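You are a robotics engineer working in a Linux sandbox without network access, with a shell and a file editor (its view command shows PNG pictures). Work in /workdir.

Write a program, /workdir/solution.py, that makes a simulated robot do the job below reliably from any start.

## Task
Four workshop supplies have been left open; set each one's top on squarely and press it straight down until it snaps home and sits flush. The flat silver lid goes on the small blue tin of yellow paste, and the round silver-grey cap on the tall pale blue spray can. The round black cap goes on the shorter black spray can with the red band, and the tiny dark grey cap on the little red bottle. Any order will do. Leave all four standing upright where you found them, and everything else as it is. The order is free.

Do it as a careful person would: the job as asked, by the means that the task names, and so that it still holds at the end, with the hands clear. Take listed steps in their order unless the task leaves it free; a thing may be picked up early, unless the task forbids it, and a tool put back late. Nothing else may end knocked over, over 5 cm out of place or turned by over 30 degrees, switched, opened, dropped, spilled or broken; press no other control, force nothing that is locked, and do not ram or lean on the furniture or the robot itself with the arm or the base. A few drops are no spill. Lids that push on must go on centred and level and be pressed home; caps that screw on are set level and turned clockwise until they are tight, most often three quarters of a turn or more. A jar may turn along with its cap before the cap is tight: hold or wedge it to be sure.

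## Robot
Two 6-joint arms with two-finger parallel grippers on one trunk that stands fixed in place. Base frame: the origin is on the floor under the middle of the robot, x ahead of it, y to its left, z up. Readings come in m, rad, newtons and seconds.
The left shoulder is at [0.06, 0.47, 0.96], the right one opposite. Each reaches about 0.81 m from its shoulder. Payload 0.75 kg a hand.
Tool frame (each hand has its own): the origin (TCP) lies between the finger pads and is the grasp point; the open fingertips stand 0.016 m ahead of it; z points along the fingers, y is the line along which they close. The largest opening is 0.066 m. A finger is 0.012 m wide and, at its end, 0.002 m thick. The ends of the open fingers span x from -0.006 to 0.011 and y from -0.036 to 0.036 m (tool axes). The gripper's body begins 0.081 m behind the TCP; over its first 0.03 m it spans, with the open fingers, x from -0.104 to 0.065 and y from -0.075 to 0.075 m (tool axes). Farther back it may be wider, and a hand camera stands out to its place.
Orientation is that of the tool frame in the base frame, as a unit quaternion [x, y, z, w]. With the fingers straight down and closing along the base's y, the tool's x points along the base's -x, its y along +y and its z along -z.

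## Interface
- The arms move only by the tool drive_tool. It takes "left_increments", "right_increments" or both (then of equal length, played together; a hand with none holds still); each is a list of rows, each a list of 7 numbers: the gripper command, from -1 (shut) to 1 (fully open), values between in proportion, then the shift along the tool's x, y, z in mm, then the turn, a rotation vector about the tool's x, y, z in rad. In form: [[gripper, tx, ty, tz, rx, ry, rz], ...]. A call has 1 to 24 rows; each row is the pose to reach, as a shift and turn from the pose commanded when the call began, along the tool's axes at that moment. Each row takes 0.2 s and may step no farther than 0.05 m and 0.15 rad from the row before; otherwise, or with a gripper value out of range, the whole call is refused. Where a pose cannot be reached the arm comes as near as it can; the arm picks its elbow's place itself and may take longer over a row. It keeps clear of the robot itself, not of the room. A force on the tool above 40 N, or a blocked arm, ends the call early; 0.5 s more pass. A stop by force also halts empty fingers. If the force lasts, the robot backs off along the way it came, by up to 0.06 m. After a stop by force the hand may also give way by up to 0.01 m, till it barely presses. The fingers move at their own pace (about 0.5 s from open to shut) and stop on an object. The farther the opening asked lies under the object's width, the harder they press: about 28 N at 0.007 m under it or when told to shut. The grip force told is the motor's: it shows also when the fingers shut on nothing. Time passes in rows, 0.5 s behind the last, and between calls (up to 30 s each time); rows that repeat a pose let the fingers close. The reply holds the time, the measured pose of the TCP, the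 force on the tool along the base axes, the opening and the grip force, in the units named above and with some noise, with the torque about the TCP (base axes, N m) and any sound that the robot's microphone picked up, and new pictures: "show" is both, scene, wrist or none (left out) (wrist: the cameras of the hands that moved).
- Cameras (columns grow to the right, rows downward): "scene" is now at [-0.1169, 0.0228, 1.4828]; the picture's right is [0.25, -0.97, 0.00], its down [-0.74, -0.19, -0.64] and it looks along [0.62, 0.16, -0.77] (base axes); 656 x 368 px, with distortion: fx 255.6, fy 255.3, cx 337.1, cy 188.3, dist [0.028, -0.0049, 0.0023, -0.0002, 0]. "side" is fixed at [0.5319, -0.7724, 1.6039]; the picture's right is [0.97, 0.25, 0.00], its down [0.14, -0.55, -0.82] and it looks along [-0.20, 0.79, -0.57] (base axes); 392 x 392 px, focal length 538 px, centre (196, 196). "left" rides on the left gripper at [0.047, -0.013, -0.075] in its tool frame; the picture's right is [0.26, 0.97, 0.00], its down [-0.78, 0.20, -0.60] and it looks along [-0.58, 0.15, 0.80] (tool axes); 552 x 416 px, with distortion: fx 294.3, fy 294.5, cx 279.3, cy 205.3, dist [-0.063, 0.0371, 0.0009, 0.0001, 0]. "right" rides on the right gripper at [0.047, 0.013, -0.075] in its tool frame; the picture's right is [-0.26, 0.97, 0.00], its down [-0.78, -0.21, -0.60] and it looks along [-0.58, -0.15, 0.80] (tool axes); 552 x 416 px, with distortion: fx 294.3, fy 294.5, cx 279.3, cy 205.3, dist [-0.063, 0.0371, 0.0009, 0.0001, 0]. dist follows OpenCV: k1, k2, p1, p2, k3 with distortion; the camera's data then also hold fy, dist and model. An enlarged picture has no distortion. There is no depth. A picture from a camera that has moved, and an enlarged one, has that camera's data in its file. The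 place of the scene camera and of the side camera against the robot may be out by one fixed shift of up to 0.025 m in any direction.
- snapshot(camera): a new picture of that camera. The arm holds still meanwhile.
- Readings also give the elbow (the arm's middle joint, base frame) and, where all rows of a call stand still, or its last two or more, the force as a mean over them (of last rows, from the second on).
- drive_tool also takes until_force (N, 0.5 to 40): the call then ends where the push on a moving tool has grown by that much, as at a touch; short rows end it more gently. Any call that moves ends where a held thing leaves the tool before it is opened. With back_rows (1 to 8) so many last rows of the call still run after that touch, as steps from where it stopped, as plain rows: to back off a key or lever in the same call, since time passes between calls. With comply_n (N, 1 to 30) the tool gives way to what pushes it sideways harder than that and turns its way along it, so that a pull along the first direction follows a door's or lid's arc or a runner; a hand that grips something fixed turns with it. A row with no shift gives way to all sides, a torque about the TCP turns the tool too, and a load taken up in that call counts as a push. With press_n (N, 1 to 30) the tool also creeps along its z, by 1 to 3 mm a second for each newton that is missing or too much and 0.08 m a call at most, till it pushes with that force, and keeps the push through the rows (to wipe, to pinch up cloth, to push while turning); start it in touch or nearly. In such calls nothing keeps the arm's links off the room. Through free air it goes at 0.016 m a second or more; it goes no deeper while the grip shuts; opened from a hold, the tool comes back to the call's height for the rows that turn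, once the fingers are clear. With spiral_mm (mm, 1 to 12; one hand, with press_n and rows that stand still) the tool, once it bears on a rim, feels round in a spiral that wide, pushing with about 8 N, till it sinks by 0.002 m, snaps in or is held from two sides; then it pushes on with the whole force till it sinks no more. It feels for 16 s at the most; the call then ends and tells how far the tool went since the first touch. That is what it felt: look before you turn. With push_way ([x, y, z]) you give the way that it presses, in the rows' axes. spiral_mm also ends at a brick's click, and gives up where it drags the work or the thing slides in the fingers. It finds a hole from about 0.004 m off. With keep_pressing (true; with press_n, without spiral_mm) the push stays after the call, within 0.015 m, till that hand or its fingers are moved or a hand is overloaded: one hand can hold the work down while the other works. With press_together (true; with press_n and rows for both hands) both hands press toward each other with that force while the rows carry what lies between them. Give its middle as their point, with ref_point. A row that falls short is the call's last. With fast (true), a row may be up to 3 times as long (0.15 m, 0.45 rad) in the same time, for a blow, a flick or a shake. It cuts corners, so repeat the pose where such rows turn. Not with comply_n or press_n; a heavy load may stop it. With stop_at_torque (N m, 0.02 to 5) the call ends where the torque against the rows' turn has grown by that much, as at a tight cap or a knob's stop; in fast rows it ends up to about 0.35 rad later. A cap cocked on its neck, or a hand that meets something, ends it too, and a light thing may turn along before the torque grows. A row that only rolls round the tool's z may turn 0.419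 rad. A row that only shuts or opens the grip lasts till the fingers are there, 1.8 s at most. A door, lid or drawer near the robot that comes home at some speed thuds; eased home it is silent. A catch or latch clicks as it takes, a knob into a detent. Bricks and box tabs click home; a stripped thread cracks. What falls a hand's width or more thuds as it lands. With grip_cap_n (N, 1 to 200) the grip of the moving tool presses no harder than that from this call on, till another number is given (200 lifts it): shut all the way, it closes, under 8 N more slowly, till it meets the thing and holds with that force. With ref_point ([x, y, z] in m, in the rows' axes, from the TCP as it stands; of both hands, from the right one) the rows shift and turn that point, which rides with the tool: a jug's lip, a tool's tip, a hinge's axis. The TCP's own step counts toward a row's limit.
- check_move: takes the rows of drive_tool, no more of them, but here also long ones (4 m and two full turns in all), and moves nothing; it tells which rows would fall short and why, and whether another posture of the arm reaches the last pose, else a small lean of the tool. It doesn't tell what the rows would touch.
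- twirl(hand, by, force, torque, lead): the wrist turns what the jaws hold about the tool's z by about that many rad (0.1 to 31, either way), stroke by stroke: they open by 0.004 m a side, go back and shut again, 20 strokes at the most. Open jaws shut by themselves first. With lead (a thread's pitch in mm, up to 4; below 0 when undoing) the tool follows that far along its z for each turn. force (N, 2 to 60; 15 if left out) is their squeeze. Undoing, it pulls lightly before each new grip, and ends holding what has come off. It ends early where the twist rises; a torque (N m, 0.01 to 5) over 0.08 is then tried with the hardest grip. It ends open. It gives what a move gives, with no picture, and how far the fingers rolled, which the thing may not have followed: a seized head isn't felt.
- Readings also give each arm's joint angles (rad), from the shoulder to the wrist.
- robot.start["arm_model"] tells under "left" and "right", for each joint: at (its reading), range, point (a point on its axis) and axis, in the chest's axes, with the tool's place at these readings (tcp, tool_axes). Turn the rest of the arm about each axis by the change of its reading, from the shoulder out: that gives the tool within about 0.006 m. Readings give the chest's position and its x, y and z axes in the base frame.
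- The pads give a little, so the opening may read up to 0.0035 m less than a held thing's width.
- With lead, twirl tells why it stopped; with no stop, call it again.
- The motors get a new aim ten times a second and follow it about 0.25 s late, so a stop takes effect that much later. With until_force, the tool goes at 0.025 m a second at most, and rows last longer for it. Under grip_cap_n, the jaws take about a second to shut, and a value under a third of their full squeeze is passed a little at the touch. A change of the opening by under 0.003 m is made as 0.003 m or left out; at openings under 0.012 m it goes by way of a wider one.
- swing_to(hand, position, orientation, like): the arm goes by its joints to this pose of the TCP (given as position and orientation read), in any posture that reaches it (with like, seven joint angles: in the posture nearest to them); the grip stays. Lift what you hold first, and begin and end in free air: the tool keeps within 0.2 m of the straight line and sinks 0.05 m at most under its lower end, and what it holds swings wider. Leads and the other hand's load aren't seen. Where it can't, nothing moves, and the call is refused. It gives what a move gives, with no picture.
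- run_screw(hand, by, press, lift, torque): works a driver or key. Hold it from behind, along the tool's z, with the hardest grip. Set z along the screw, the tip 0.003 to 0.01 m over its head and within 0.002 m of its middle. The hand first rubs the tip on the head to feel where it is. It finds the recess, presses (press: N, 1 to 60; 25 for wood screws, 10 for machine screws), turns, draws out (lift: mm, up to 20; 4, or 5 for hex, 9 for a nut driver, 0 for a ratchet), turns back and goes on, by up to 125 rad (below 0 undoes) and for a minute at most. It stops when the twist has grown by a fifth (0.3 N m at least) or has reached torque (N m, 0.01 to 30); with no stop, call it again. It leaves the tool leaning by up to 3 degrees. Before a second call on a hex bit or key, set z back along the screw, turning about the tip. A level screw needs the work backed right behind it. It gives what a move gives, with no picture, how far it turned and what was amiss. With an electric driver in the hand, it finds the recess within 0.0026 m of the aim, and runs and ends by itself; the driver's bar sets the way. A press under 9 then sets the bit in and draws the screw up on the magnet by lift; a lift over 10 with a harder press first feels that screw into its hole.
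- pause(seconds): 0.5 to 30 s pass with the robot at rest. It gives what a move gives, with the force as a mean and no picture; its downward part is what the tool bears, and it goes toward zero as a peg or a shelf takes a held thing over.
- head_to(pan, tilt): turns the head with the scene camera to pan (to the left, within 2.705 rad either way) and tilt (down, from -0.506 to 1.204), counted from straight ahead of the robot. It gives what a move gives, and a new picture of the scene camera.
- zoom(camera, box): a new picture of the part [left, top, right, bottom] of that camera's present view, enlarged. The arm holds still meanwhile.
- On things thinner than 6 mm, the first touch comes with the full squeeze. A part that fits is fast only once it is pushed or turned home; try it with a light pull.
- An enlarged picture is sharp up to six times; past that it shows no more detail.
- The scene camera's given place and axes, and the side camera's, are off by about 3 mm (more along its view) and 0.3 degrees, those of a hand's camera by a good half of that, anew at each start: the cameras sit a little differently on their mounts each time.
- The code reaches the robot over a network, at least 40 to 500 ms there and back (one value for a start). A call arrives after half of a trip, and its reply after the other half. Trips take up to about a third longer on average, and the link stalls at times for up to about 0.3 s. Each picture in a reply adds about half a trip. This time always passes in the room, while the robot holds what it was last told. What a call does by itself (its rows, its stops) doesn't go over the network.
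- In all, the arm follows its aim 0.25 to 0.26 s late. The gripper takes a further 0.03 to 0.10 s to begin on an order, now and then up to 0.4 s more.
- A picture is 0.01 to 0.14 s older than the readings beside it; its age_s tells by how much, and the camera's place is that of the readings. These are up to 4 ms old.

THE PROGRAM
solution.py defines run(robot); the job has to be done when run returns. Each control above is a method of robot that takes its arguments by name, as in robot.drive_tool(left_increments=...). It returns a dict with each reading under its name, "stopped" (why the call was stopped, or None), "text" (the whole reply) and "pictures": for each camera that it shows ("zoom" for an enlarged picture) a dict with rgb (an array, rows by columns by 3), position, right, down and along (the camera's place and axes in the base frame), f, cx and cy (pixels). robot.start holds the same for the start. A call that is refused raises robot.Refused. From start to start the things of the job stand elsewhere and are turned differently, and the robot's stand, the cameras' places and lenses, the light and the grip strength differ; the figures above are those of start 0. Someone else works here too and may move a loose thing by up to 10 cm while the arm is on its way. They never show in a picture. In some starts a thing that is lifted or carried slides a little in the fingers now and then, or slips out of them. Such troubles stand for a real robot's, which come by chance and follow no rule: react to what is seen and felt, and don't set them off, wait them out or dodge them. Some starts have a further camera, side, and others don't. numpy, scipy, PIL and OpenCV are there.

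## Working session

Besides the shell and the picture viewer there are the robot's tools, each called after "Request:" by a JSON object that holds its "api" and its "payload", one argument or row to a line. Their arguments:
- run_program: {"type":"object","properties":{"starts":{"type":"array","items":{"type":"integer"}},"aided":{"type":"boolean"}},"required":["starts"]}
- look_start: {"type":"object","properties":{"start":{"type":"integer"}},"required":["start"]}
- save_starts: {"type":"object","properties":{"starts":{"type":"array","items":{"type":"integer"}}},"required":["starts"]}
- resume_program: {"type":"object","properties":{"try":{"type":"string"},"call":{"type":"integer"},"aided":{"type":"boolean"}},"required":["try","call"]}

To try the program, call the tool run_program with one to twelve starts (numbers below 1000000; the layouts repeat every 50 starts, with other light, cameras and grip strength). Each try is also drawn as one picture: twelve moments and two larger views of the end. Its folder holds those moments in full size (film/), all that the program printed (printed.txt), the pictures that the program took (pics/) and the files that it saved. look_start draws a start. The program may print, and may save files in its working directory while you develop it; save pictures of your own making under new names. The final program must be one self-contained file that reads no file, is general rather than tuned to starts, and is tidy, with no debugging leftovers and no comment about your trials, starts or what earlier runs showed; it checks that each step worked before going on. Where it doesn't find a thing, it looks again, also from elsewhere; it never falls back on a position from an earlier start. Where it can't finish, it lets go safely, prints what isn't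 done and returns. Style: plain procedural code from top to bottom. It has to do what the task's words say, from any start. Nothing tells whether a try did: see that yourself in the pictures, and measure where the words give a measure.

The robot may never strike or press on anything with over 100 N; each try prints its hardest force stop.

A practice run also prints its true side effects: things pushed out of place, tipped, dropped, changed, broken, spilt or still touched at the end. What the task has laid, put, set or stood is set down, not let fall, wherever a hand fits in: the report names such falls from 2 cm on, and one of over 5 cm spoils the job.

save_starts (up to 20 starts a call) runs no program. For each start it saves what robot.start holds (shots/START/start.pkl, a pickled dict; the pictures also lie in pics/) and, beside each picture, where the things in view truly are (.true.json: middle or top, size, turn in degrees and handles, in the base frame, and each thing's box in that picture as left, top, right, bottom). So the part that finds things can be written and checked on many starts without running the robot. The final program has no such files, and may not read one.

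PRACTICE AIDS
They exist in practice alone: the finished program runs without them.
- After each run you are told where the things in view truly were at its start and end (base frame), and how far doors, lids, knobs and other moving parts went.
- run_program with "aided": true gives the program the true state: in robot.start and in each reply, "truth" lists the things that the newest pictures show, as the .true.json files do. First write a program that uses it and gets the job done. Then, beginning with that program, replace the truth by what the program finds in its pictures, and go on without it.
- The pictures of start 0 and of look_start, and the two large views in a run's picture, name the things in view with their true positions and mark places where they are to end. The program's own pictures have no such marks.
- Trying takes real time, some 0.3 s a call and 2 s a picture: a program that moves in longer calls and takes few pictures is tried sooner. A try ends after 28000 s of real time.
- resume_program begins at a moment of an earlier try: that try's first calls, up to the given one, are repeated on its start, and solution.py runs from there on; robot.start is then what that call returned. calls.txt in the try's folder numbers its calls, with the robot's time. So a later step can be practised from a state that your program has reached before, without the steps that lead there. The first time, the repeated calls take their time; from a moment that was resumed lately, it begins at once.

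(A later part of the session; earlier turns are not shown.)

View /workdir/v/a.png

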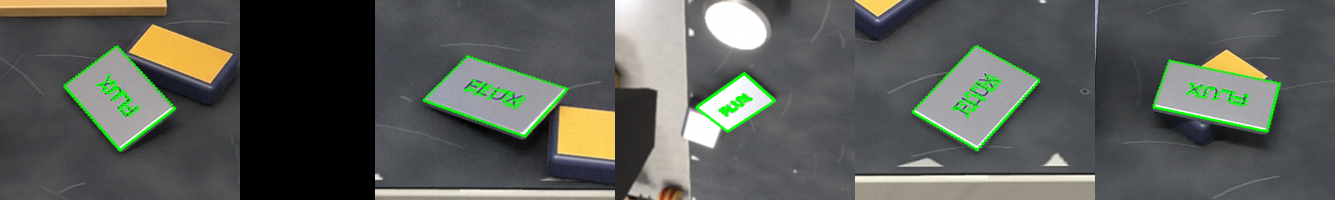

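```bash
cd /workdir && ls && wc -l src/*.py && cat mk.py dev_log.py && cat src/p1_geom.py src/p2_calib.py
```

```text
__pycache__
cal6.pkl
core.py
dev.py
dev_log.py
dm.py
e1.py
ed.py
job6.pkl
loc0.pkl
loc6.pkl
mk.py
mont.py
o.txt
pics
probe1.py
probe2.py
probe3.py
resume_stub.py
rr.py
runs
shapes_dev.py
shots
solution.py
src
src_017
start0
t1.py
t10.py
t11.py
t12.py
t13.py
t14.py
t15.py
t16.py
t17.py
t18.py
t19.py
t2.py
t20.py
t21.py
t22.py
t23.py
t24.py
t25.py
t26.py
t27.py
t28.py
t29.py
t3.py
t30.py
t31.py
t32.py
t33.py
t34.py
t35.py
t36.py
t37.py
t38.py
t39.py
t4.py
t5.py
t6.py
t7.py
t8.py
t9.py
tab.py
truth.py
v
viz.py
  206 src/p1_geom.py
  195 src/p2_calib.py
  137 src/p3_shapes.py
  182 src/p4_find.py
  169 src/p5_motion.py
  227 src/p6_plan.py
  276 src/p7_hand.py
  175 src/p8_main.py
 1567 total
import glob,sys
def source(dev=False):
    s=''.join(open(f).read() for f in sorted(glob.glob('/workdir/src/p*.py')))
    return s if dev else ''.join(l for l in s.splitlines(True) if not l.rstrip().endswith('#dev'))
if __name__=='__main__':
    s=source(len(sys.argv)>1)
    for f in sys.argv[1:]: s+='\n\n'+open(f).read()
    open('/workdir/solution.py','w').write(s)
    compile(s,'solution.py','exec')
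import pickle, time
np.set_printoptions(precision=1,suppress=True,linewidth=200)
LOG=open('log.txt','w'); MOVES=open('moves.txt','w')
def log(*a): LOG.write(' '.join(('%.2f'%x if isinstance(x,float) else str(x)) for x in a)+'\n'); LOG.flush()
NAMES={'flux tin':'tin','zinc spray can':'blue can','glue activator can':'black can','threadlock bottle':'bottle','zinc spray can cap':'silver cap','glue activator can cap':'black cap','flux tin lid':'lid','threadlock cap':'tiny cap'}
def true_things(reply):
    t=reply.get('truth') or []
    if isinstance(t,dict): t=t.get('things',t)
    return {NAMES.get(x['name'],x['name']):x for x in t}
def tru(job,*names):
    t=true_things(job.reply)
    return ' '.join('%s:%s t%s y%s'%(n[:9],(np.array(t[n]['centre'])*1000).round().astype(int),t[n].get('tilt'),t[n].get('yaw')) for n in names if n in t)
def mmdeg(d): return np.r_[d[:3]/MM,d[3:]/DEG]
NPIC=[0]
def draw(job,p,things,tag=''):
    cam=true_camera(job,p); im=np.ascontiguousarray(p['rgb'][:,:,::-1]); im=(255*(im/255.)**.75).astype(np.uint8)
    for th in things:
        fr=th.frame@swelling(th,th.swell); pts,n=outline(p,cam,parts_at(th,fr),fr,blockers_of(job,p,th),160); px=project(p,cam,placed(fr,pts))
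        if not len(px): continue
        d,cl=nearest_edges(p,px,n,1.5)
        for (u,v),g in zip(px,cl*np.exp(-.5*(d/1.2)**2)): cv2.circle(im,(int(u*16),int(v*16)),16,(0,int(255*g),int(255*(1-g))),-1,cv2.LINE_AA,4)
    if im.shape[1]>1000: im=cv2.resize(im,None,fx=.6,fy=.6,interpolation=cv2.INTER_AREA)
    NPIC[0]+=1; cv2.putText(im,'%d %s'%(NPIC[0],tag),(4,16),0,.5,(0,255,255),1); cv2.imwrite('d%03d.jpg'%NPIC[0],im)
    q={k:v for k,v in p.items() if k not in('edges','tints','arm','covered')}; q['arm']=p['arm'].name if p['arm'] else None
    pickle.dump(dict(picture=q,errors=job.errors,frames={n:t.frame for n,t in job.things.items()},names=[t.name for t in things],truth=true_things(job.reply),tag=tag,mounts={h:a.mount for h,a in job.arms.items()},level={n:t.level for n,t in job.things.items()},swell={n:t.swell for n,t in job.things.items()},in_hand={n:getattr(t,'in_hand',None) for n,t in job.things.items()}),open('d%03d.pkl'%NPIC[0],'wb'))
    return NPIC[0]

def sounds(job):
    return {k:v for k,v in job.reply.items() if not k.startswith(('left','right','chest','head')) and k not in('text','pictures','truth','time_s','stopped')}

def relative(top,f=None):
    f=top.frame if f is None else f; b=top.base.frame; h=(inv(b)@f)[2,3]
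    return np.r_[(f[:3,3]-placed(b,UP*h))[:2]/MM,h/MM,(f[:2,2]-b[:2,2])/DEG,((yaw_of(f)-yaw_of(b))/DEG+90)%180-90 if top.yaws>1 else 0]
import itertools
from types import SimpleNamespace

import cv2
import numpy as np
from numpy.linalg import inv, norm
from scipy.sparse.csgraph import dijkstra
from scipy.spatial import ConvexHull
from scipy.spatial.transform import Rotation

MM = 0.001
DEG = np.pi / 180
BENCH = 0.9  # height of the bench top; the calibration takes up any difference
UP = np.array([0.0, 0.0, 1.0])
HANDS = ("left", "right")


# ---------------------------------------------------------------- geometry

def unit(v):
    return v / norm(v, axis=-1, keepdims=True)


def turn(vector):
    return cv2.Rodrigues(np.array(vector, float))[0]


def turn_vector(rotation):
    return Rotation.from_matrix(rotation).as_rotvec()


def pose(rotation, place):
    frame = np.eye(4)
    frame[:3, :3], frame[:3, 3] = rotation, place
    return frame


def nudged(frame, change):
    """The frame shifted by change[:3] and turned about its origin by change[3:]."""
    return pose(turn(change[3:]) @ frame[:3, :3], frame[:3, 3] + change[:3])


def shifted(frame, shift):
    return pose(frame[:3, :3], frame[:3, 3] + shift)


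def difference(frame, other):
    """The change that takes other to frame."""
    return np.r_[frame[:3, 3] - other[:3, 3], turn_vector(frame[:3, :3] @ other[:3, :3].T)]


def placed(frame, points):
    return points @ frame[:3, :3].T + frame[:3, 3]


def standing(x, y, yaw=0.0, height=0.0):
    return pose(turn(UP * yaw), (x, y, BENCH + height))


def yaw_of(frame):
    return np.arctan2(frame[1, 0], frame[0, 0])


def upright(frame, rise=0.0, turned=0.0):
    """The level frame straight above this one, turned against it."""
    return pose(turn(UP * (yaw_of(frame) + turned)), frame[:3, 3] + UP * rise)


def raised(frame, rise=0.0, turned=0.0):
    """The frame moved along its own z and turned about it."""
    return frame @ pose(turn(UP * turned), UP * rise)


def leans(frame):
    return frame[2, 2] < np.cos(3 * DEG)


def hinged(angle, y):
    """The turn about a line that runs along x at this y."""
    return pose(turn((angle, 0, 0)), (0, y, 0)) @ pose(np.eye(3), (0, -y, 0))


def given_camera(picture):
    axes = np.array([picture["right"], picture["down"], picture["along"]]).T
    return pose(turn(turn_vector(axes)), picture["position"])


def project(picture, camera, points):
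    seen = (points - camera[:3, 3]) @ camera[:3, :3]
    depth = np.maximum(seen[..., 2], 1e-4)
    x, y = seen[..., 0] / depth, seen[..., 1] / depth
    if "dist" in picture:
        k1, k2, p1, p2, k3 = picture["dist"]
        r2 = np.minimum(x * x + y * y, 3.0)
        gain = 1 + r2 * (k1 + r2 * (k2 + r2 * k3))
        x, y = (x * gain + 2 * p1 * x * y + p2 * (r2 + 2 * x * x),
                y * gain + p1 * (r2 + 2 * y * y) + 2 * p2 * x * y)
    return np.stack([picture["cx"] + picture["f"] * x,
                     picture["cy"] + picture.get("fy", picture["f"]) * y], -1)


def sight_lines(picture):
    """The line of sight of every pixel, in the camera's own axes."""
    rows, columns = picture["rgb"].shape[:2]
    pixels = np.stack(np.meshgrid(np.arange(columns), np.arange(rows)), -1).astype(float)
    lens = np.array([[picture["f"], 0, picture["cx"]],
                     [0, picture.get("fy", picture["f"]), picture["cy"]], [0, 0, 1]])
    flat = cv2.undistortPoints(pixels.reshape(-1, 1, 2), lens, np.array(picture.get("dist", [0.0] * 5)))
    return np.dstack([flat.reshape(rows, columns, 2), np.ones((rows, columns))])


def on_bench(camera, lines):
    ways = lines @ camera[:3, :3].T
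    return camera[:3, 3] + ways * ((BENCH - camera[2, 3]) / np.minimum(ways[..., 2:], -1e-3))


def in_picture(picture, pixels, border=0):
    rows, columns = picture["rgb"].shape[:2]
    return np.all((pixels >= border) & (pixels <= np.array([columns, rows]) - 1 - border), -1)


def sample(image, pixels):
    pixels = pixels.astype(np.float32)
    return cv2.remap(image, pixels[..., 0], pixels[..., 1], cv2.INTER_LINEAR)


def slopes(function, size, step=1e-5):
    """The derivatives at zero of a function of a vector, along a new last axis."""
    here = function(np.zeros(size))
    return np.stack([(function(change * step) - here) / step for change in np.eye(size)], -1)


# ---------------------------------------------------------------- the arms' kinematics

def about_y(angle):
    c, s, o = np.cos(angle), np.sin(angle), np.zeros_like(angle)
    return np.stack([c, o, s, o, o + 1, o, -s, o, c], -1).reshape(np.shape(angle) + (3, 3))


def about_z(angle):
    c, s, o = np.cos(angle), np.sin(angle), np.zeros_like(angle)
    return np.stack([c, -s, o, s, c, o, o, o, o + 1], -1).reshape(np.shape(angle) + (3, 3))


def describe_arm(start, hand):
    """Link lengths, limits and camera mount of one arm, with its state for the control."""
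    model, joints = start["arm_model"][hand], [0, 1, 3, 4, 5, 6]
    chest = np.array(start["chest position"])
    shoulder, elbow, wrist = (chest + model["point"][k] for k in (1, 3, 5))
    tool = pose(turn(turn_vector(np.array(model["tool_axes"]).T)), chest + model["tcp"])
    mirror = np.sign(model["axis"][0][2])
    signs = np.array([mirror, 1, 1, mirror, 1, mirror])
    joint_angles = signs * np.array(model["at"])[joints]
    upper = (elbow - shoulder) @ about_z(joint_angles[0])
    return SimpleNamespace(
        name=hand, shoulder=shoulder, limits=np.array(model["range"])[joints],
        lengths=(norm(upper), norm(wrist - elbow), norm(tool[:3, 3] - wrist)),
        bend=np.arctan2(upper[0], upper[2]) - joint_angles[1],
        mount=inv(tool) @ given_camera(start["pictures"][hand]),
        errors=np.arange(21) + 6 + 21 * HANDS.index(hand),
        aim=None, way=np.array([0, 1.0, 0, 0, 0, 0]), opening=0.066, held=None, ready=False, calibrated_at=joint_angles)


def links(arm, q):
    """Elbow, wrist, tool axes and tool point for joint angles of any leading shape."""
    waist = about_z(q[..., 0])
    elbow = arm.shoulder + arm.lengths[0] * (waist @ about_y(q[..., 1] + arm.bend))[..., 2]
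    forearm = waist @ about_y(q[..., 1] + q[..., 2])
    wrist = elbow + arm.lengths[1] * forearm[..., 2]
    axes = forearm @ about_z(q[..., 3]) @ about_y(q[..., 4]) @ about_z(q[..., 5])
    return elbow, wrist, axes, wrist + arm.lengths[2] * axes[..., 2]


def forward(arm, q):
    return pose(*links(arm, q)[2:])


def jacobian(arm, q):
    elbow, wrist, axes, tip = links(arm, q)
    across = about_z(q[0])[:, 1]
    hinges = np.array([UP, across, across, unit(wrist - elbow), axes @ about_z(-q[5])[:, 1], axes[:, 2]])
    points = np.array([arm.shoulder, arm.shoulder, elbow, wrist, wrist, wrist])
    return np.vstack([np.cross(hinges, tip - points).T, hinges.T])


def inverse(arm, frames, least_bend=0.0):
    """Joint angles for tool frames of any leading shape; out of reach, the elbow keeps its least bend."""
    upper, fore, hand = arm.lengths
    wrist = frames[..., :3, 3] - hand * frames[..., :3, 2] - arm.shoulder
    waist = np.arctan2(wrist[..., 1], wrist[..., 0])
    elbow = np.arccos(np.clip((np.sum(wrist ** 2, -1) - upper ** 2 - fore ** 2) / (2 * upper * fore), -1, np.cos(least_bend)))
    slope = (np.arctan2(norm(wrist[..., :2], axis=-1), wrist[..., 2])
             - np.arctan2(fore * np.sin(elbow), upper + fore * np.cos(elbow)))
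    rest = np.swapaxes(about_z(waist) @ about_y(slope + elbow), -1, -2) @ frames[..., :3, :3]
    return np.stack([waist, slope - arm.bend, elbow + arm.bend,
                     np.arctan2(rest[..., 1, 2], rest[..., 0, 2]),
                     np.arccos(np.clip(rest[..., 2, 2], -1, 1)),
                     np.arctan2(rest[..., 2, 1], -rest[..., 2, 0])], -1)


def weight_torques(arm, q):
    """About what each joint bears of the arm's own weight (N m)."""
    elbow, wrist, _, tip = links(arm, q)
    out = about_z(q[..., 0])[..., 0]
    upper, fore, hand = (np.sum(link * out, -1) for link in (elbow - arm.shoulder, wrist - elbow, tip - wrist))
    return np.stack([0 * hand, 20 * upper + 12 * fore + 2.5 * hand, 12 * fore + 2.5 * hand, 0 * hand, 2.5 * hand, 0 * hand], -1)


# ---------------------------------------------------------------- calibration
# One Kalman state holds the scene camera's error (6 numbers) and, for each arm, its joints'
# offsets (6), its sag (3), its camera's seat (6) and a rest that drifts as the arm travels (6).
# It is measured by matching the bench's grain in a hand's picture with the survey picture.

SCENE_SPREAD = [15 * MM] * 3 + [0.35 * DEG] * 3
ARM_SPREAD = ([0.008] * 3 + [0.04] * 3 + [0.001, 0.002, 0.01] + [2 * MM] * 3 + [0.25 * DEG] * 3
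              + [2 * MM, 2 * MM, 4 * MM] + [0.1 * DEG] * 3)
DRIFT = np.array([0.4 * MM] * 3 + [0.06 * DEG] * 3)  # for each root of a radian travelled


def bent(arm, errors, q):
    """The angles that the links truly have at these readings."""
    sag = np.zeros(6)
    sag[[1, 2, 4]] = errors[6:9]
    return q + errors[:6] + sag * (weight_torques(arm, q) - (0, 6.0, 3.5, 0, 0, 0))


def tool_error(arm, errors, q):
    """The true tool frame in the axes of the one that is read."""
    return inv(forward(arm, q)) @ nudged(forward(arm, bent(arm, errors, q)), errors[15:])


def joints_for(job, arm, tools):
    """The joint readings at which the tool truly has these frames, of any leading shape."""
    errors, tools = job.errors[arm.errors], np.array(tools)
    tools[..., :3, 3] -= errors[15:18]
    tools[..., :3, :3] = turn(-errors[18:]) @ tools[..., :3, :3]
    q = inverse(arm, tools, 0.15)
    return 2 * q - bent(arm, errors, q)


def true_tool(job, arm):
    return arm.read @ tool_error(arm, job.errors[arm.errors], arm.q)


def true_camera(job, picture, errors=None):
    errors = job.errors if errors is None else errors
    arm = picture["arm"]
    if arm is None:
        return nudged(given_camera(picture), errors[:6])
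    return picture_tool(picture, errors) @ nudged(np.eye(4), errors[arm.errors][9:15]) @ arm.mount


def picture_tool(picture, errors):
    arm = picture["arm"]
    return picture["read"] @ tool_error(arm, errors[arm.errors], picture["q"])


def log_grey(picture):
    return np.log(picture["rgb"].astype(np.float32).mean(2) + 5)


def grain(grey, valid, blur):
    weight = valid.astype(np.float32)
    fine, coarse = (cv2.GaussianBlur(grey * weight, (0, 0), s) / (cv2.GaussianBlur(weight, (0, 0), s) + 1e-6)
                    for s in (blur, 5 * blur))
    return np.tanh((fine - coarse) / 0.04) * weight


def match_patches(expected, valid, seen, half, search):
    """Where patches of the expected picture lie in the one seen, and how sharply in each direction."""
    seen = cv2.copyMakeBorder(seen, search, search, search, search, cv2.BORDER_CONSTANT, value=0)
    found = []
    for v in range(half, expected.shape[0] - half, half + 2):
        for u in range(half, expected.shape[1] - half, half + 2):
            patch = np.s_[v - half:v + half + 1, u - half:u + half + 1]
            if valid[patch].mean() < 0.85:
                continue
            window = seen[v - half:v + half + 1 + 2 * search, u - half:u + half + 1 + 2 * search]
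            scores = cv2.matchTemplate(window, expected[patch], cv2.TM_CCOEFF_NORMED)
            _, best, _, (i, j) = cv2.minMaxLoc(scores)
            if best < 0.45 or min(i, j) == 0 or max(i, j) == 2 * search:
                continue
            near = scores[j - 1:j + 2, i - 1:i + 2].astype(float)
            skew = (near[0, 2] + near[2, 0] - near[0, 0] - near[2, 2]) / 4
            curve = np.array([[2 * best - near[1, 0] - near[1, 2], skew], [skew, 2 * best - near[0, 1] - near[2, 1]]])
            sharp, ways = np.linalg.eigh(curve)
            if sharp[0] > 1e-4:
                rest = np.linalg.solve(curve, [near[1, 2] - near[1, 0], near[2, 1] - near[0, 1]]) / 2
                there = np.array([u + i - search, v + j - search]) + np.clip(rest, -1, 1)
                found.append(((u, v), there, (ways * np.sqrt(sharp / sharp[1])).T))
    return [np.array(column) for column in zip(*found)]


def robust_update(misses, slope, spread, tolerance):
    """Kalman step for pixel misses among which many are wrong: (change, new spread, number that agree)."""
    random, trust = np.random.default_rng(0), inv(spread)
    change, support = None, -1
    for _ in range(250):
        few = random.choice(len(misses), 3, replace=False)
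        rows = slope[few].reshape(6, -1)
        guess = spread @ rows.T @ np.linalg.solve(rows @ spread @ rows.T + np.eye(6) * tolerance ** 2, misses[few].ravel())
        score = np.exp(-0.5 * np.sum((misses - slope @ guess) ** 2, 1) / tolerance ** 2).sum() - 0.1 * guess @ trust @ guess
        if change is None or score > support:
            change, support = guess, score
    rows = slope.reshape(2 * len(misses), -1)
    for _ in range(10):
        left = np.sum((misses - slope @ change) ** 2, 1) / tolerance ** 2
        weighted = rows.T * np.repeat(1 / (1 + left) ** 2, 2) / tolerance ** 2
        after = inv(trust + weighted @ rows)
        change = after @ weighted @ misses.ravel()
    return change, after, int(np.sum(left < 2))


def calibrate(job, picture):
    """Refine the calibration by one picture of a hand's camera; False if it shows too little bench."""
    arm, survey = picture["arm"], job.survey
    drifting = arm.errors[15:]
    job.spread[drifting, drifting] += DRIFT ** 2 * np.abs(picture["q"] - arm.calibrated_at).sum()
    arm.calibrated_at = picture["q"]
    lines, grey, errors = sight_lines(picture), log_grey(picture), job.errors
    for blur, half, search, tolerance in ((1.6, 22, 50, 4.0), (1.1, 16, 8, 1.5), (1.0, 16, 3, 0.8)):
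        camera, scene = true_camera(job, picture, errors), true_camera(job, survey, errors)
        spots = on_bench(camera, lines)
        there = project(survey, scene, spots)
        valid = ((sample(survey["bare"], there) > 0.99) & in_picture(survey, there)
                 & (norm(spots - camera[:3, 3], axis=-1) < 5 * (camera[2, 3] - BENCH)))
        matches = match_patches(grain(sample(survey["grey"], there), valid, blur), valid,
                                grain(grey, np.ones_like(valid), blur), half, search)
        if not matches or len(matches[0]) < 12:
            return False
        pixels, seen, sharpness = matches
        scene_lines = (spots[pixels[:, 1], pixels[:, 0]] - scene[:3, 3]) @ scene[:3, :3]

        def expected(change):
            marks = on_bench(true_camera(job, survey, errors + change), scene_lines)
            return np.einsum("nij,nj->ni", sharpness, project(picture, true_camera(job, picture, errors + change), marks) - seen)

        slope = slopes(expected, len(errors))
        misses = slope @ (errors - job.errors) - expected(0 * errors)
        change, spread, agreeing = robust_update(misses, slope, job.spread, tolerance)
        errors = job.errors + change
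    if agreeing < max(15, 0.5 * len(misses)):
        return False
    before, after = true_camera(job, survey), true_camera(job, survey, errors)
    for thing in job.things.values():
        if thing.frame is not None:
            foot = np.r_[thing.frame[:2, 3], BENCH]
            thing.frame = shifted(thing.frame, on_bench(after, placed(inv(before), foot)) - foot)
    job.errors, job.spread = errors, (spread + spread.T) / 2
    return True


# ---------------------------------------------------------------- the survey picture

def stitched(tiles):
    """Enlarged pictures of one view, joined into one."""
    focus = tiles[0]["f"]
    low = np.min([-np.array([t["cx"], t["cy"]]) / t["f"] for t in tiles], 0) * focus
    high = np.max([(np.array(t["rgb"].shape[1::-1]) - 1 - (t["cx"], t["cy"])) / t["f"] for t in tiles], 0) * focus
    size = tuple((high - low).astype(int))
    total, weight = np.zeros(size[::-1] + (3,), np.float32), np.zeros(size[::-1], np.float32)
    for tile in tiles:
        scale = focus / tile["f"]
        warp = np.array([[scale, 0, -low[0] - scale * tile["cx"]], [0, scale, -low[1] - scale * tile["cy"]]])
        ramps = [np.clip(np.minimum(np.arange(n), np.arange(n)[::-1]) - 2, 0, 30) for n in tile["rgb"].shape[:2]]
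        share = cv2.warpAffine(np.outer(*ramps).astype(np.float32), warp, size)
        total += share[..., None] * cv2.warpAffine(tile["rgb"].astype(np.float32), warp, size, flags=cv2.INTER_CUBIC)
        weight += share
    covered = weight > 0
    total[covered] /= weight[covered, None]
    total[~covered] = np.median(total[covered][::50], 0)
    return dict(tiles[0], rgb=np.clip(total + 0.5, 0, 255).astype(np.uint8), covered=covered, cx=-low[0], cy=-low[1])


def bench_colour(job, picture):
    """The bench's colour in a picture: the median over the part of it where the work stands."""
    spots = np.stack(np.meshgrid(np.arange(0.4, 0.7, 0.004), np.arange(-0.45, 0.45, 0.004), [BENCH]), -1).reshape(-1, 3)
    pixels = project(picture, true_camera(job, picture), spots)
    pixels = pixels[in_picture(picture, pixels)].astype(int)
    colours = picture["rgb"][pixels[:, 1], pixels[:, 0]] if len(pixels) > 30 else picture["rgb"].reshape(-1, 3)
    return np.median(colours, 0).astype(np.float32) + 5


def mark_bare_bench(job, survey):
    """Note which pixels of the survey show the bench top itself."""
    colour = np.log((cv2.medianBlur(survey["rgb"], 9).astype(np.float32) + 5) / bench_colour(job, survey))
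    plain = (np.abs(colour.mean(2)) < 0.42) & (np.ptp(colour, axis=2) < 0.2) & survey["covered"]
    _, labels, sizes, _ = cv2.connectedComponentsWithStats(cv2.erode(plain.astype(np.uint8), np.ones((7, 7))))
    survey["bare"] = (labels == 1 + np.argmax(sizes[1:, cv2.CC_STAT_AREA])).astype(np.float32)
    survey["grey"] = log_grey(survey)


def is_bare(job, places):
    """How far the survey shows bare bench at these x and y (0 to 1)."""
    feet = np.c_[places, np.full(len(places), BENCH)]
    return sample(job.survey["bare"], project(job.survey, true_camera(job, job.survey), feet)[None])[0]


def bench_front(job):
    ys = np.linspace(-0.4, 0.4, 81)
    return next((x for x in np.arange(0.3, 0.5, 0.005) if is_bare(job, np.c_[np.full_like(ys, x), ys]).mean() > 0.5), 0.5)
```

```bash
cd /workdir && cat src/p3_shapes.py src/p4_find.py
```

```text
# ---------------------------------------------------------------- the things' shapes

def ring(z, half_length, half_width, corner):
    angles = (np.arange(32) + 0.5) * np.pi / 16
    way = np.c_[np.cos(angles), np.sin(angles)]
    return np.c_[corner * way + np.sign(way) * (half_length - corner, half_width - corner), np.full(32, z)]


def solid(points):
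    """A convex part from points in mm: its faces' planes, and its edges with the two faces beside each."""
    points = np.unique(np.round(points, 9), axis=0) * MM
    hull = ConvexHull(points)
    faces = np.c_[np.repeat(np.arange(hull.nsimplex), 3), hull.neighbors.ravel()]
    ends = hull.simplices[:, [[1, 2], [0, 2], [0, 1]]].reshape(-1, 2)
    flatness = np.prod(hull.equations[faces, :3], 1).sum(1)
    real = (faces[:, 0] < faces[:, 1]) & (flatness < 0.99999)
    return SimpleNamespace(points=points, planes=np.unique(np.round(hull.equations, 7), axis=0),
                           edges=points[ends[real]], sides=hull.equations[faces[real]], sharp=flatness[real] < 0.9)


def lathe(*profile):
    return solid(np.vstack([ring(z, radius, radius, radius) for radius, z in profile]))


def rounded_box(length, width, low, high, radius):
    rings = []
    for angle in np.linspace(0, np.pi / 2, 7):
        corner, rise = radius * np.sin(angle), radius * (1 - np.cos(angle))
        rings += [ring(z, length / 2 - radius + corner, width / 2 - radius + corner, corner)
                  for z in (low + rise, high - rise)]
    return solid(np.vstack(rings))


def plate(length, width, low, high):
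    return solid(np.vstack([ring(z, length / 2, width / 2, 0) for z in (low, high)]))


# The outlines of the letters printed on the lid, as x and y in mm from its middle.
LETTERS = (
    (-16.9, -4.55, -16.9, 4.65, -10.25, 4.65, -10.25, 3.3, -15.1, 3.3, -15.1, 0.4, -10.4, 0.4, -10.4, -1, -15.1, -1, -15.1, -4.55),
    (-8.7, -4.55, -8.7, 4.65, -6.95, 4.65, -6.95, -3.15, -2, -3.15, -2, -4.55),
    (-0.5, 4.65, -0.5, -1.7, 0.15, -3.4, 1.4, -4.35, 3.4, -4.7, 5.4, -4.4, 6.9, -3.2, 7.45, -1.7,
     7.45, 4.65, 5.7, 4.65, 5.7, -1.4, 4.9, -2.9, 3.4, -3.3, 2, -2.9, 1.25, -1.4, 1.25, 4.65),
    (8.6, -4.55, 11.65, 0.35, 8.9, 4.65, 10.7, 4.65, 12.8, 1.45, 14.9, 4.65, 16.7, 4.65, 14, 0.35,
     17.05, -4.55, 15.15, -4.55, 12.8, -0.85, 10.45, -4.55))


def lettering(way, z):
    """A flat part whose edges are those of the letters, reading one way (1) or the other (-1)."""
    loops = [np.insert(way * np.reshape(letter, (-1, 2)), 2, z, axis=1) * MM for letter in LETTERS]
    part = plate(35, 10, z - 0.05, z)
    part.edges = np.vstack([np.stack([loop, np.roll(loop, 1, 0)], 1) for loop in loops])
    part.sides, part.sharp = np.tile(np.r_[UP, -z * MM], (len(part.edges), 2, 1)), True
    return part


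# A finger's sections along the tool's z: z, back and front x, inner and outer y from its pad.
FINGER = np.array([(15.06, -1.19, 9.26, 0.0, 0.2), (-35.0, -18.4, 18.73, 4.6, 24.1), (-70.0, -26.0, 28.0, 7.8, 30.0)])


def finger(side, sections, gap=0.0):
    return solid(np.array([(x, side * (y + gap / 2), z) for z, back, front, inner, outer in sections
                           for x in (back, front) for y in (inner, outer)]))


FINGERS = {side: finger(side, FINGER + (0.6, -0.6, 0.6, -0.5, 1.0)) for side in (-1, 1)}


def parts_at(thing, frame):
    """A cap's skirt shows only once it is off the bench."""
    return thing.lifted if frame[2, 3] > BENCH + 4 * MM else thing.parts


def hidden(eye, points, part):
    """Which points the part hides from the eye, all in the part's own axes."""
    start = part.planes[:, :3] @ eye + part.planes[:, 3] + 0.2 * MM
    rate = (points - eye) @ part.planes[:, :3].T
    crossing = -start / np.where(rate == 0, 1e-12, rate)
    return np.where(rate < 0, crossing, 0).max(1) < np.minimum(np.where(rate >= 0, crossing, 1).min(1), 1)


def outline(picture, camera, parts, frame, blockers, count):
    """Points (in the parts' axes) on their visible edges, with their normals in the picture.

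    Count points are spread over those edges that lie within the picture."""
    eye, edges = placed(inv(frame), camera[:3, 3]), []
    for part in parts:
        facing = (part.sides @ np.r_[eye, 1] > 0).sum(1)
        edges.append(part.edges[(facing == 1) | (facing == 2) & part.sharp])
    edges = np.vstack(edges)
    if not len(edges):
        return np.zeros((0, 3)), np.zeros((0, 2))
    reach = np.r_[0, np.cumsum(norm(np.cross(edges[:, 1] - edges[:, 0], unit(edges[:, 0] - eye)), axis=1))]
    index, share = np.divmod(np.interp((np.arange(6 * count) + 0.5) / (6 * count) * reach[-1], reach, np.arange(len(reach))), 1)
    first, last = edges[index.astype(int)].transpose(1, 0, 2)
    points = first + share[:, None] * (last - first)
    pixels = project(picture, camera, placed(frame, points))
    along = project(picture, camera, placed(frame, points + 1e-4 * unit(last - first))) - pixels
    seen = np.flatnonzero(in_picture(picture, pixels, 4) & (norm(along, axis=1) > 0))
    seen = seen[::max(round(len(seen) / count), 1)]
    for part, place in [(part, frame) for part in parts] + blockers:
        seen = seen[~hidden(placed(inv(place), camera[:3, 3]), placed(inv(place) @ frame, points[seen]), part)]
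    return points[seen], unit(along[seen][:, ::-1] * (1, -1))


# ---------------------------------------------------------------- fitting shapes to pictures

def edge_map(picture, blur=0):
    """Edges as vectors at twice their normal's angle; all clear edges count about alike."""
    maps = picture.setdefault("edges", {})
    if not maps:
        smooth = cv2.GaussianBlur(picture["rgb"].astype(np.float32), (0, 0), 1.1)
        dx, dy = cv2.Sobel(smooth, -1, 1, 0), cv2.Sobel(smooth, -1, 0, 1)
        energy = (dx * dx + dy * dy).sum(2)
        level = cv2.GaussianBlur(energy, (0, 0), 3) + 2 * np.median(energy[::4, ::4]) + 10
        maps[0] = np.dstack([(dx * dx - dy * dy).sum(2), 2 * (dx * dy).sum(2)]) / level[..., None]
    if blur not in maps:
        maps[blur] = cv2.GaussianBlur(maps[0], (0, 0), blur) * np.sqrt(1 + blur ** 2)
    return maps[blur]


def edge_strength(edges, pixels, normals):
    doubled = np.stack([normals[..., 0] ** 2 - normals[..., 1] ** 2, 2 * normals[..., 0] * normals[..., 1]], -1)
    return np.sum(sample(edges, pixels) * doubled, -1)


def nearest_edges(picture, pixels, normals, reach):
    """How far along each normal the likeliest edge lies (pixels), and how clear it is (0 to 1)."""
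    steps = np.arange(-np.ceil(2 * reach) - 1, np.ceil(2 * reach) + 2)
    profile = edge_strength(edge_map(picture), pixels[:, None] + steps[:, None] * normals[:, None], normals[:, None])
    before, here, after = profile[:, :-2], profile[:, 1:-1], profile[:, 2:]
    clear = np.clip(here / 1.5, 0, 1) * (here > before) * (here >= after)
    best = np.arange(len(pixels)), np.argmax(clear * np.exp(-0.5 * (steps[1:-1] / reach) ** 2), 1)
    rest = (after - before)[best] / np.maximum(2 * (2 * here - before - after)[best], 1e-6)
    return steps[1:-1][best[1]] + np.clip(rest, -0.5, 0.5), clear[best]


def fit_edges(picture, camera, parts, blockers, moved, spread, change, reaches):
    """Improve the change for which the parts, in the frame moved(change), have their edges on the picture's.

    The spread tells how large each number of the change may be. Returns the share of the edges
    that agree and the change."""
    trust = 1 / np.square(spread)
    for reach in reaches:
        points, normals = outline(picture, camera, parts, moved(change), blockers, 300)
        if len(points) < 25:
            return 0.0, change

        def pixels(more):
            return project(picture, camera, placed(moved(change + more), points))

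        offsets, clear = nearest_edges(picture, pixels(0), normals, reach)
        slope, step = slopes(lambda more: np.sum(pixels(more) * normals, 1), len(spread)), 0 * change
        for width in reach * np.array([2, 1, 0.7, 0.6, 0.6]):
            weighted = slope.T * clear / (1 + ((offsets - slope @ step) / width) ** 2) ** 2 / 20
            step = np.linalg.solve(weighted @ slope + np.diag(trust), weighted @ offsets - trust * change)
        change = change + step
    return np.mean(clear * np.exp(-0.5 * ((offsets - slope @ step) / 1.2) ** 2)), change


def fit(job, picture, thing, moved, spread, reaches=(8, 5, 3, 2, 1.5, 1.5)):
    """Fit a thing to a picture. From close by, print tells more than a shiny rim, whose bright part shifts with the light."""
    camera, blockers, frame = true_camera(job, picture), blockers_of(job, picture, thing), moved(0 * spread)
    support, change = fit_edges(picture, camera, parts_at(thing, frame), blockers, moved, spread, 0 * spread, reaches)
    if thing.prints and pixels_per_metre(job, picture, frame[:3, 3]) > 3000:
        starts = [0 * spread] + [change + np.r_[shift, 0 * spread[3:]] for shift in grid(1 * MM, 1 * MM, (1, 1, 0))]
        fits = [fit_edges(picture, camera, [part], blockers, moved, spread, start, (4, 2.5, 1.5, 1.5))
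                for part in thing.prints for start in starts]
        job.fits = support, change, fits  #dev
        support, change = max(fits + [(0.75 * support, change)], key=lambda found: found[0])
    return change, support


def resting(thing, frame, level):
    """The frame at the height at which the thing's lowest point lies at a level over the bench."""
    return shifted(frame, UP * (BENCH + level + thing.skin[:, 2].min() - placed(frame, thing.skin)[:, 2].min()))


def fit_standing(job, picture, thing, frame, spread):
    """Fit a thing that stands level or, if the frame leans, rests with one edge on the bench: (frame, support)."""
    def moved(change):
        return resting(thing, nudged(frame, change), change[2]) if leans(frame) else nudged(frame, change)

    spread = np.r_[spread[:3], spread[3:5] + 8 * DEG * leans(frame), spread[5] if thing.yaws > 1 else 1e-5]
    change, support = fit(job, picture, thing, moved, spread)
    return moved(change), support


def pixels_per_metre(job, picture, place):
    return picture["f"] / norm(place - true_camera(job, picture)[:3, 3])


def scan(job, picture, thing, frame, shifts, blockers):
    """How well the thing's outline matches the picture at each shift from the frame."""
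    camera = true_camera(job, picture)
    points, normals = outline(picture, camera, parts_at(thing, frame), frame, blockers, 100)
    if len(points) < 20:
        return np.zeros(len(shifts))
    edges = edge_map(picture, int(np.clip(pixels_per_metre(job, picture, frame[:3, 3]) * 0.8 * MM, 2, 6)))
    pixels = project(picture, camera, placed(frame, points) + shifts[:, None])
    return np.clip(edge_strength(edges, pixels, normals), -0.5, 2).mean(1)


def grid(reach, step, axes):
    """Shifts of up to reach along the axes that are marked with 1."""
    return np.stack(np.meshgrid(*[np.arange(-reach * used, reach * used + step / 2, step) for used in axes]), -1).reshape(-1, 3)


def seat_camera(job, picture):
    """Refine where a hand's camera sits against the fingers, from their own outline."""
    seat, tool = picture["arm"].errors[9:12], picture_tool(picture, job.errors)
    parts = [finger(side, FINGER[:2], picture["gap"] / MM) for side in (-1, 1)]
    for part in parts:
        at_tip = part.edges[..., 2].max(1) > 0
        part.edges, part.sides, part.sharp = part.edges[at_tip], part.sides[at_tip], False
    fingers, shifts = SimpleNamespace(name="fingers", parts=parts, lifted=parts, prints=()), grid(7.5 * MM, 0.75 * MM, (1, 1, 1))
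    rough = shifts[np.argmax(scan(job, picture, fingers, tool, shifts @ tool[:3, :3].T, []))]
    change, support = fit(job, picture, fingers, lambda change: tool @ pose(np.eye(3), rough + change), np.full(3, 2 * MM))
    job.dbg = rough + change, support  #dev
    if support > 0.65:
        gain = job.spread[:, seat] @ inv(job.spread[np.ix_(seat, seat)] + np.eye(3) * (0.6 * MM) ** 2)
        job.errors, job.spread = job.errors - gain @ (rough + change), job.spread - gain @ job.spread[seat]


def likeness(job, picture, thing, points):
    """How far the picture has the thing's own colour at these points (0 to 1)."""
    if "tints" not in picture:
        picture["tints"] = np.log((cv2.blur(picture["rgb"], (7, 7)).astype(np.float32) + 5) / bench_colour(job, picture))
    pixels = project(picture, true_camera(job, picture), points)
    red, green, blue = sample(picture["tints"], pixels[None])[0].T
    return in_picture(picture, pixels) * np.clip(0.5 + np.min(thing.tint(red, green, blue), 0) / 0.3, 0, 1)


def swelling(thing, swell):
    """The map that widens and lengthens a thing about its middle, as a squeeze does to a thin cap."""
    return pose(np.diag(1 + swell[[0, 0, 1]]), -UP * swell[1] * thing.height / 2)


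def blockers_of(job, picture, thing):
    """The parts that may stand between the camera and the thing, each with its frame."""
    parts = [(part, other.frame @ swelling(other, other.swell)) for other in job.things.values()
             if other is not thing and other.frame is not None for part in other.cover or parts_at(other, other.frame)]
    if picture["arm"] and thing.name != "fingers":
        tool = picture_tool(picture, job.errors)
        parts += [(FINGERS[side], shifted(tool, tool[:3, 1] * side * picture["gap"] / 2)) for side in (-1, 1)]
    return parts


STANDING_SPREAD = np.array([10 * MM, 10 * MM, 1 * MM, 0.1 * DEG, 0.1 * DEG, 10 * DEG])


LEANINGS = [turn(17 * DEG * way) for way in ring(0, 1, 1, 1)[::4] @ turn(UP * np.pi / 32)]


def search(job, picture, thing, low, high, level, tilts=(np.eye(3),)):
    """The best place for the thing, resting at a level over the bench, within a rectangle: (frame, score from 0 to 1)."""
    blockers, found, cell = blockers_of(job, picture, thing), [], 50 * MM
    turns = [resting(thing, pose(turn(UP * yaw) @ tilt, (0, 0, 0)), level) for yaw in np.arange(thing.yaws) * np.pi / thing.yaws for tilt in tilts]
    for x, y in itertools.product(np.arange(low[0], high[0], cell), np.arange(low[1], high[1], cell)):
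        spots = np.stack(np.meshgrid(np.arange(x, min(x + cell, high[0]), 1.5 * MM),
                                     np.arange(y, min(y + cell, high[1]), 1.5 * MM), 0), -1).reshape(-1, 3)
        spots = spots[np.mean([likeness(job, picture, thing, spots + turns[0][:3, 3] + point) for point in thing.swatch[::7]], 0) > 0.4]
        if len(spots):
            middle = spots.mean(0)
            scores = np.array([scan(job, picture, thing, shifted(frame, middle), spots - middle, blockers) for frame in turns])
            for way in np.argsort(-scores.max(1))[:len(tilts) // 2 + 1]:
                found.append((scores[way].max(), shifted(turns[way], spots[scores[way].argmax()])))
    best, camera = (None, 0.0), true_camera(job, picture)
    for _, frame in sorted(found, key=lambda entry: -entry[0])[:7 + len(tilts)]:
        frame, score = fit_standing(job, picture, thing, frame, STANDING_SPREAD)
        visible, whole = (len(outline(picture, camera, parts_at(thing, frame), frame, before, 100)[0]) for before in (blockers, []))
        score *= np.sqrt(visible / max(whole, 40)) * likeness(job, picture, thing, placed(frame, thing.swatch)).mean()
        if score > best[1]:
            best = frame, score
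    return best


def describe_things():
    """The four supplies and their tops, large ones first; lengths in mm.

    A tint lists what is positive where a picture has the thing's colour, from the logarithms
    of red, green and blue against the bench's."""
    def thing(name, parts, bulk, yaws, least_score, swatch_height, tint, lifted=None, cover=None, prints=()):
        size = np.vstack([part.points for part in parts]).max(0)
        swatch = np.vstack([ring(swatch_height * MM, 1, 1, 1)[::2] * (*share * size[:2], 1) for share in (0.8, 0.5)])
        skin = np.linspace(*(cover or lifted or parts)[0].edges.transpose(1, 0, 2), 5).reshape(-1, 3)
        return name, SimpleNamespace(
            name=name, parts=parts, lifted=lifted or parts, cover=cover, prints=prints, skin=skin[::len(skin) // 60 | 1],
            bulk=np.array(bulk) * MM, height=bulk[-1][1] * MM, yaws=yaws, least_score=least_score, swatch=swatch, tint=tint,
            frame=None, level=0.0, swell=np.zeros(2), seen=False, searches=0, doubted=None, carried=False)

    def button(top):
        return lathe((7.4, top - 11.3), (7.4, top - 1), (6.4, top))

    things = dict([
        thing("blue can", [lathe((32, 0), (32, 153.4)), lathe((32, 153.4), (32, 156), (25.8, 166), (16.4, 174)),
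                           lathe((16.4, 174), (16.4, 177)), button(192)], [(32, 163), (20, 177), (8, 192)],
              1, 0.47, 120, lambda r, g, b: (g - 0.35, b - r + 0.25)),
        thing("black can", [lathe((25, 0), (25, 123.8), (21.1, 125.9)), lathe((21.1, 125.9), (16.1, 144)), button(159)],
              [(25, 126), (19, 144), (8, 159)], 1, 0.46, 90, lambda r, g, b: (0.45 - np.minimum(r, g),)),
        thing("tin", [plate(56, 32, 16.85, 16.9)], [(35, 17)], 30, 0.8, 17, lambda r, g, b: (g - 0.4, g - b - 0.25)),
        thing("bottle", [rounded_box(22, 16, 0, 40.2, 5), lathe((3.55, 40.2), (1.3, 50))], [(12, 40), (4, 50)],
              10, 0.57, 36, lambda r, g, b: (r - 0.3, r - g - 0.1)),
        thing("silver cap", [lathe((25, 0), (25, 35), (22, 38))], [(25, 38)], 1, 0.52, 38, lambda r, g, b: (g - 0.2,),
              [lathe((25, -5.25), (25, 35), (22, 38))]),
        thing("black cap", [lathe((23, 0), (23, 35), (20.1, 38))], [(23, 38)], 1, 0.52, 38, lambda r, g, b: (0.25 - g,),
              [lathe((23, -4.55), (23, 35), (20.1, 38))]),
        thing("lid", [plate(64.8, 40.8, 4.3, 4.35)], [(37, 5)], 30, 0.78, 5, lambda r, g, b: (g - 0.35, 0.4 - np.abs(r - b)),
              cover=[plate(67, 43, -0.5, 5)], prints=[lettering(way, 5) for way in (1, -1)]),
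        thing("tiny cap", [lathe((8, 0), (7, 14))], [(8, 14)],
              1, 0.6, 14, lambda r, g, b: (0.75 - g, g + 0.15, 0.4 - np.abs(r - b)))])
    for name, base, seat, shoulder, width, hover, tip_height, pitch, soft in (
            ("lid", "tin", 17.5, 0, 42, 16, 1.1, 15, False), ("tiny cap", "bottle", 40, 40.2, 15.6, 15, 5.5, 15, False),
            ("black cap", "black can", 139, 125, 46, 10, 18, 30, True), ("silver cap", "blue can", 172, 167, 50, 10, 18, 30, True)):
        vars(things[name]).update(base=things[base], seat=seat * MM, shoulder=shoulder * MM, width=width * MM, hover=hover * MM,
                                  tip_height=tip_height * MM, pitch=pitch * DEG, soft=soft, done=False, pushed=False, tries=0, failures=0)
    return things
```

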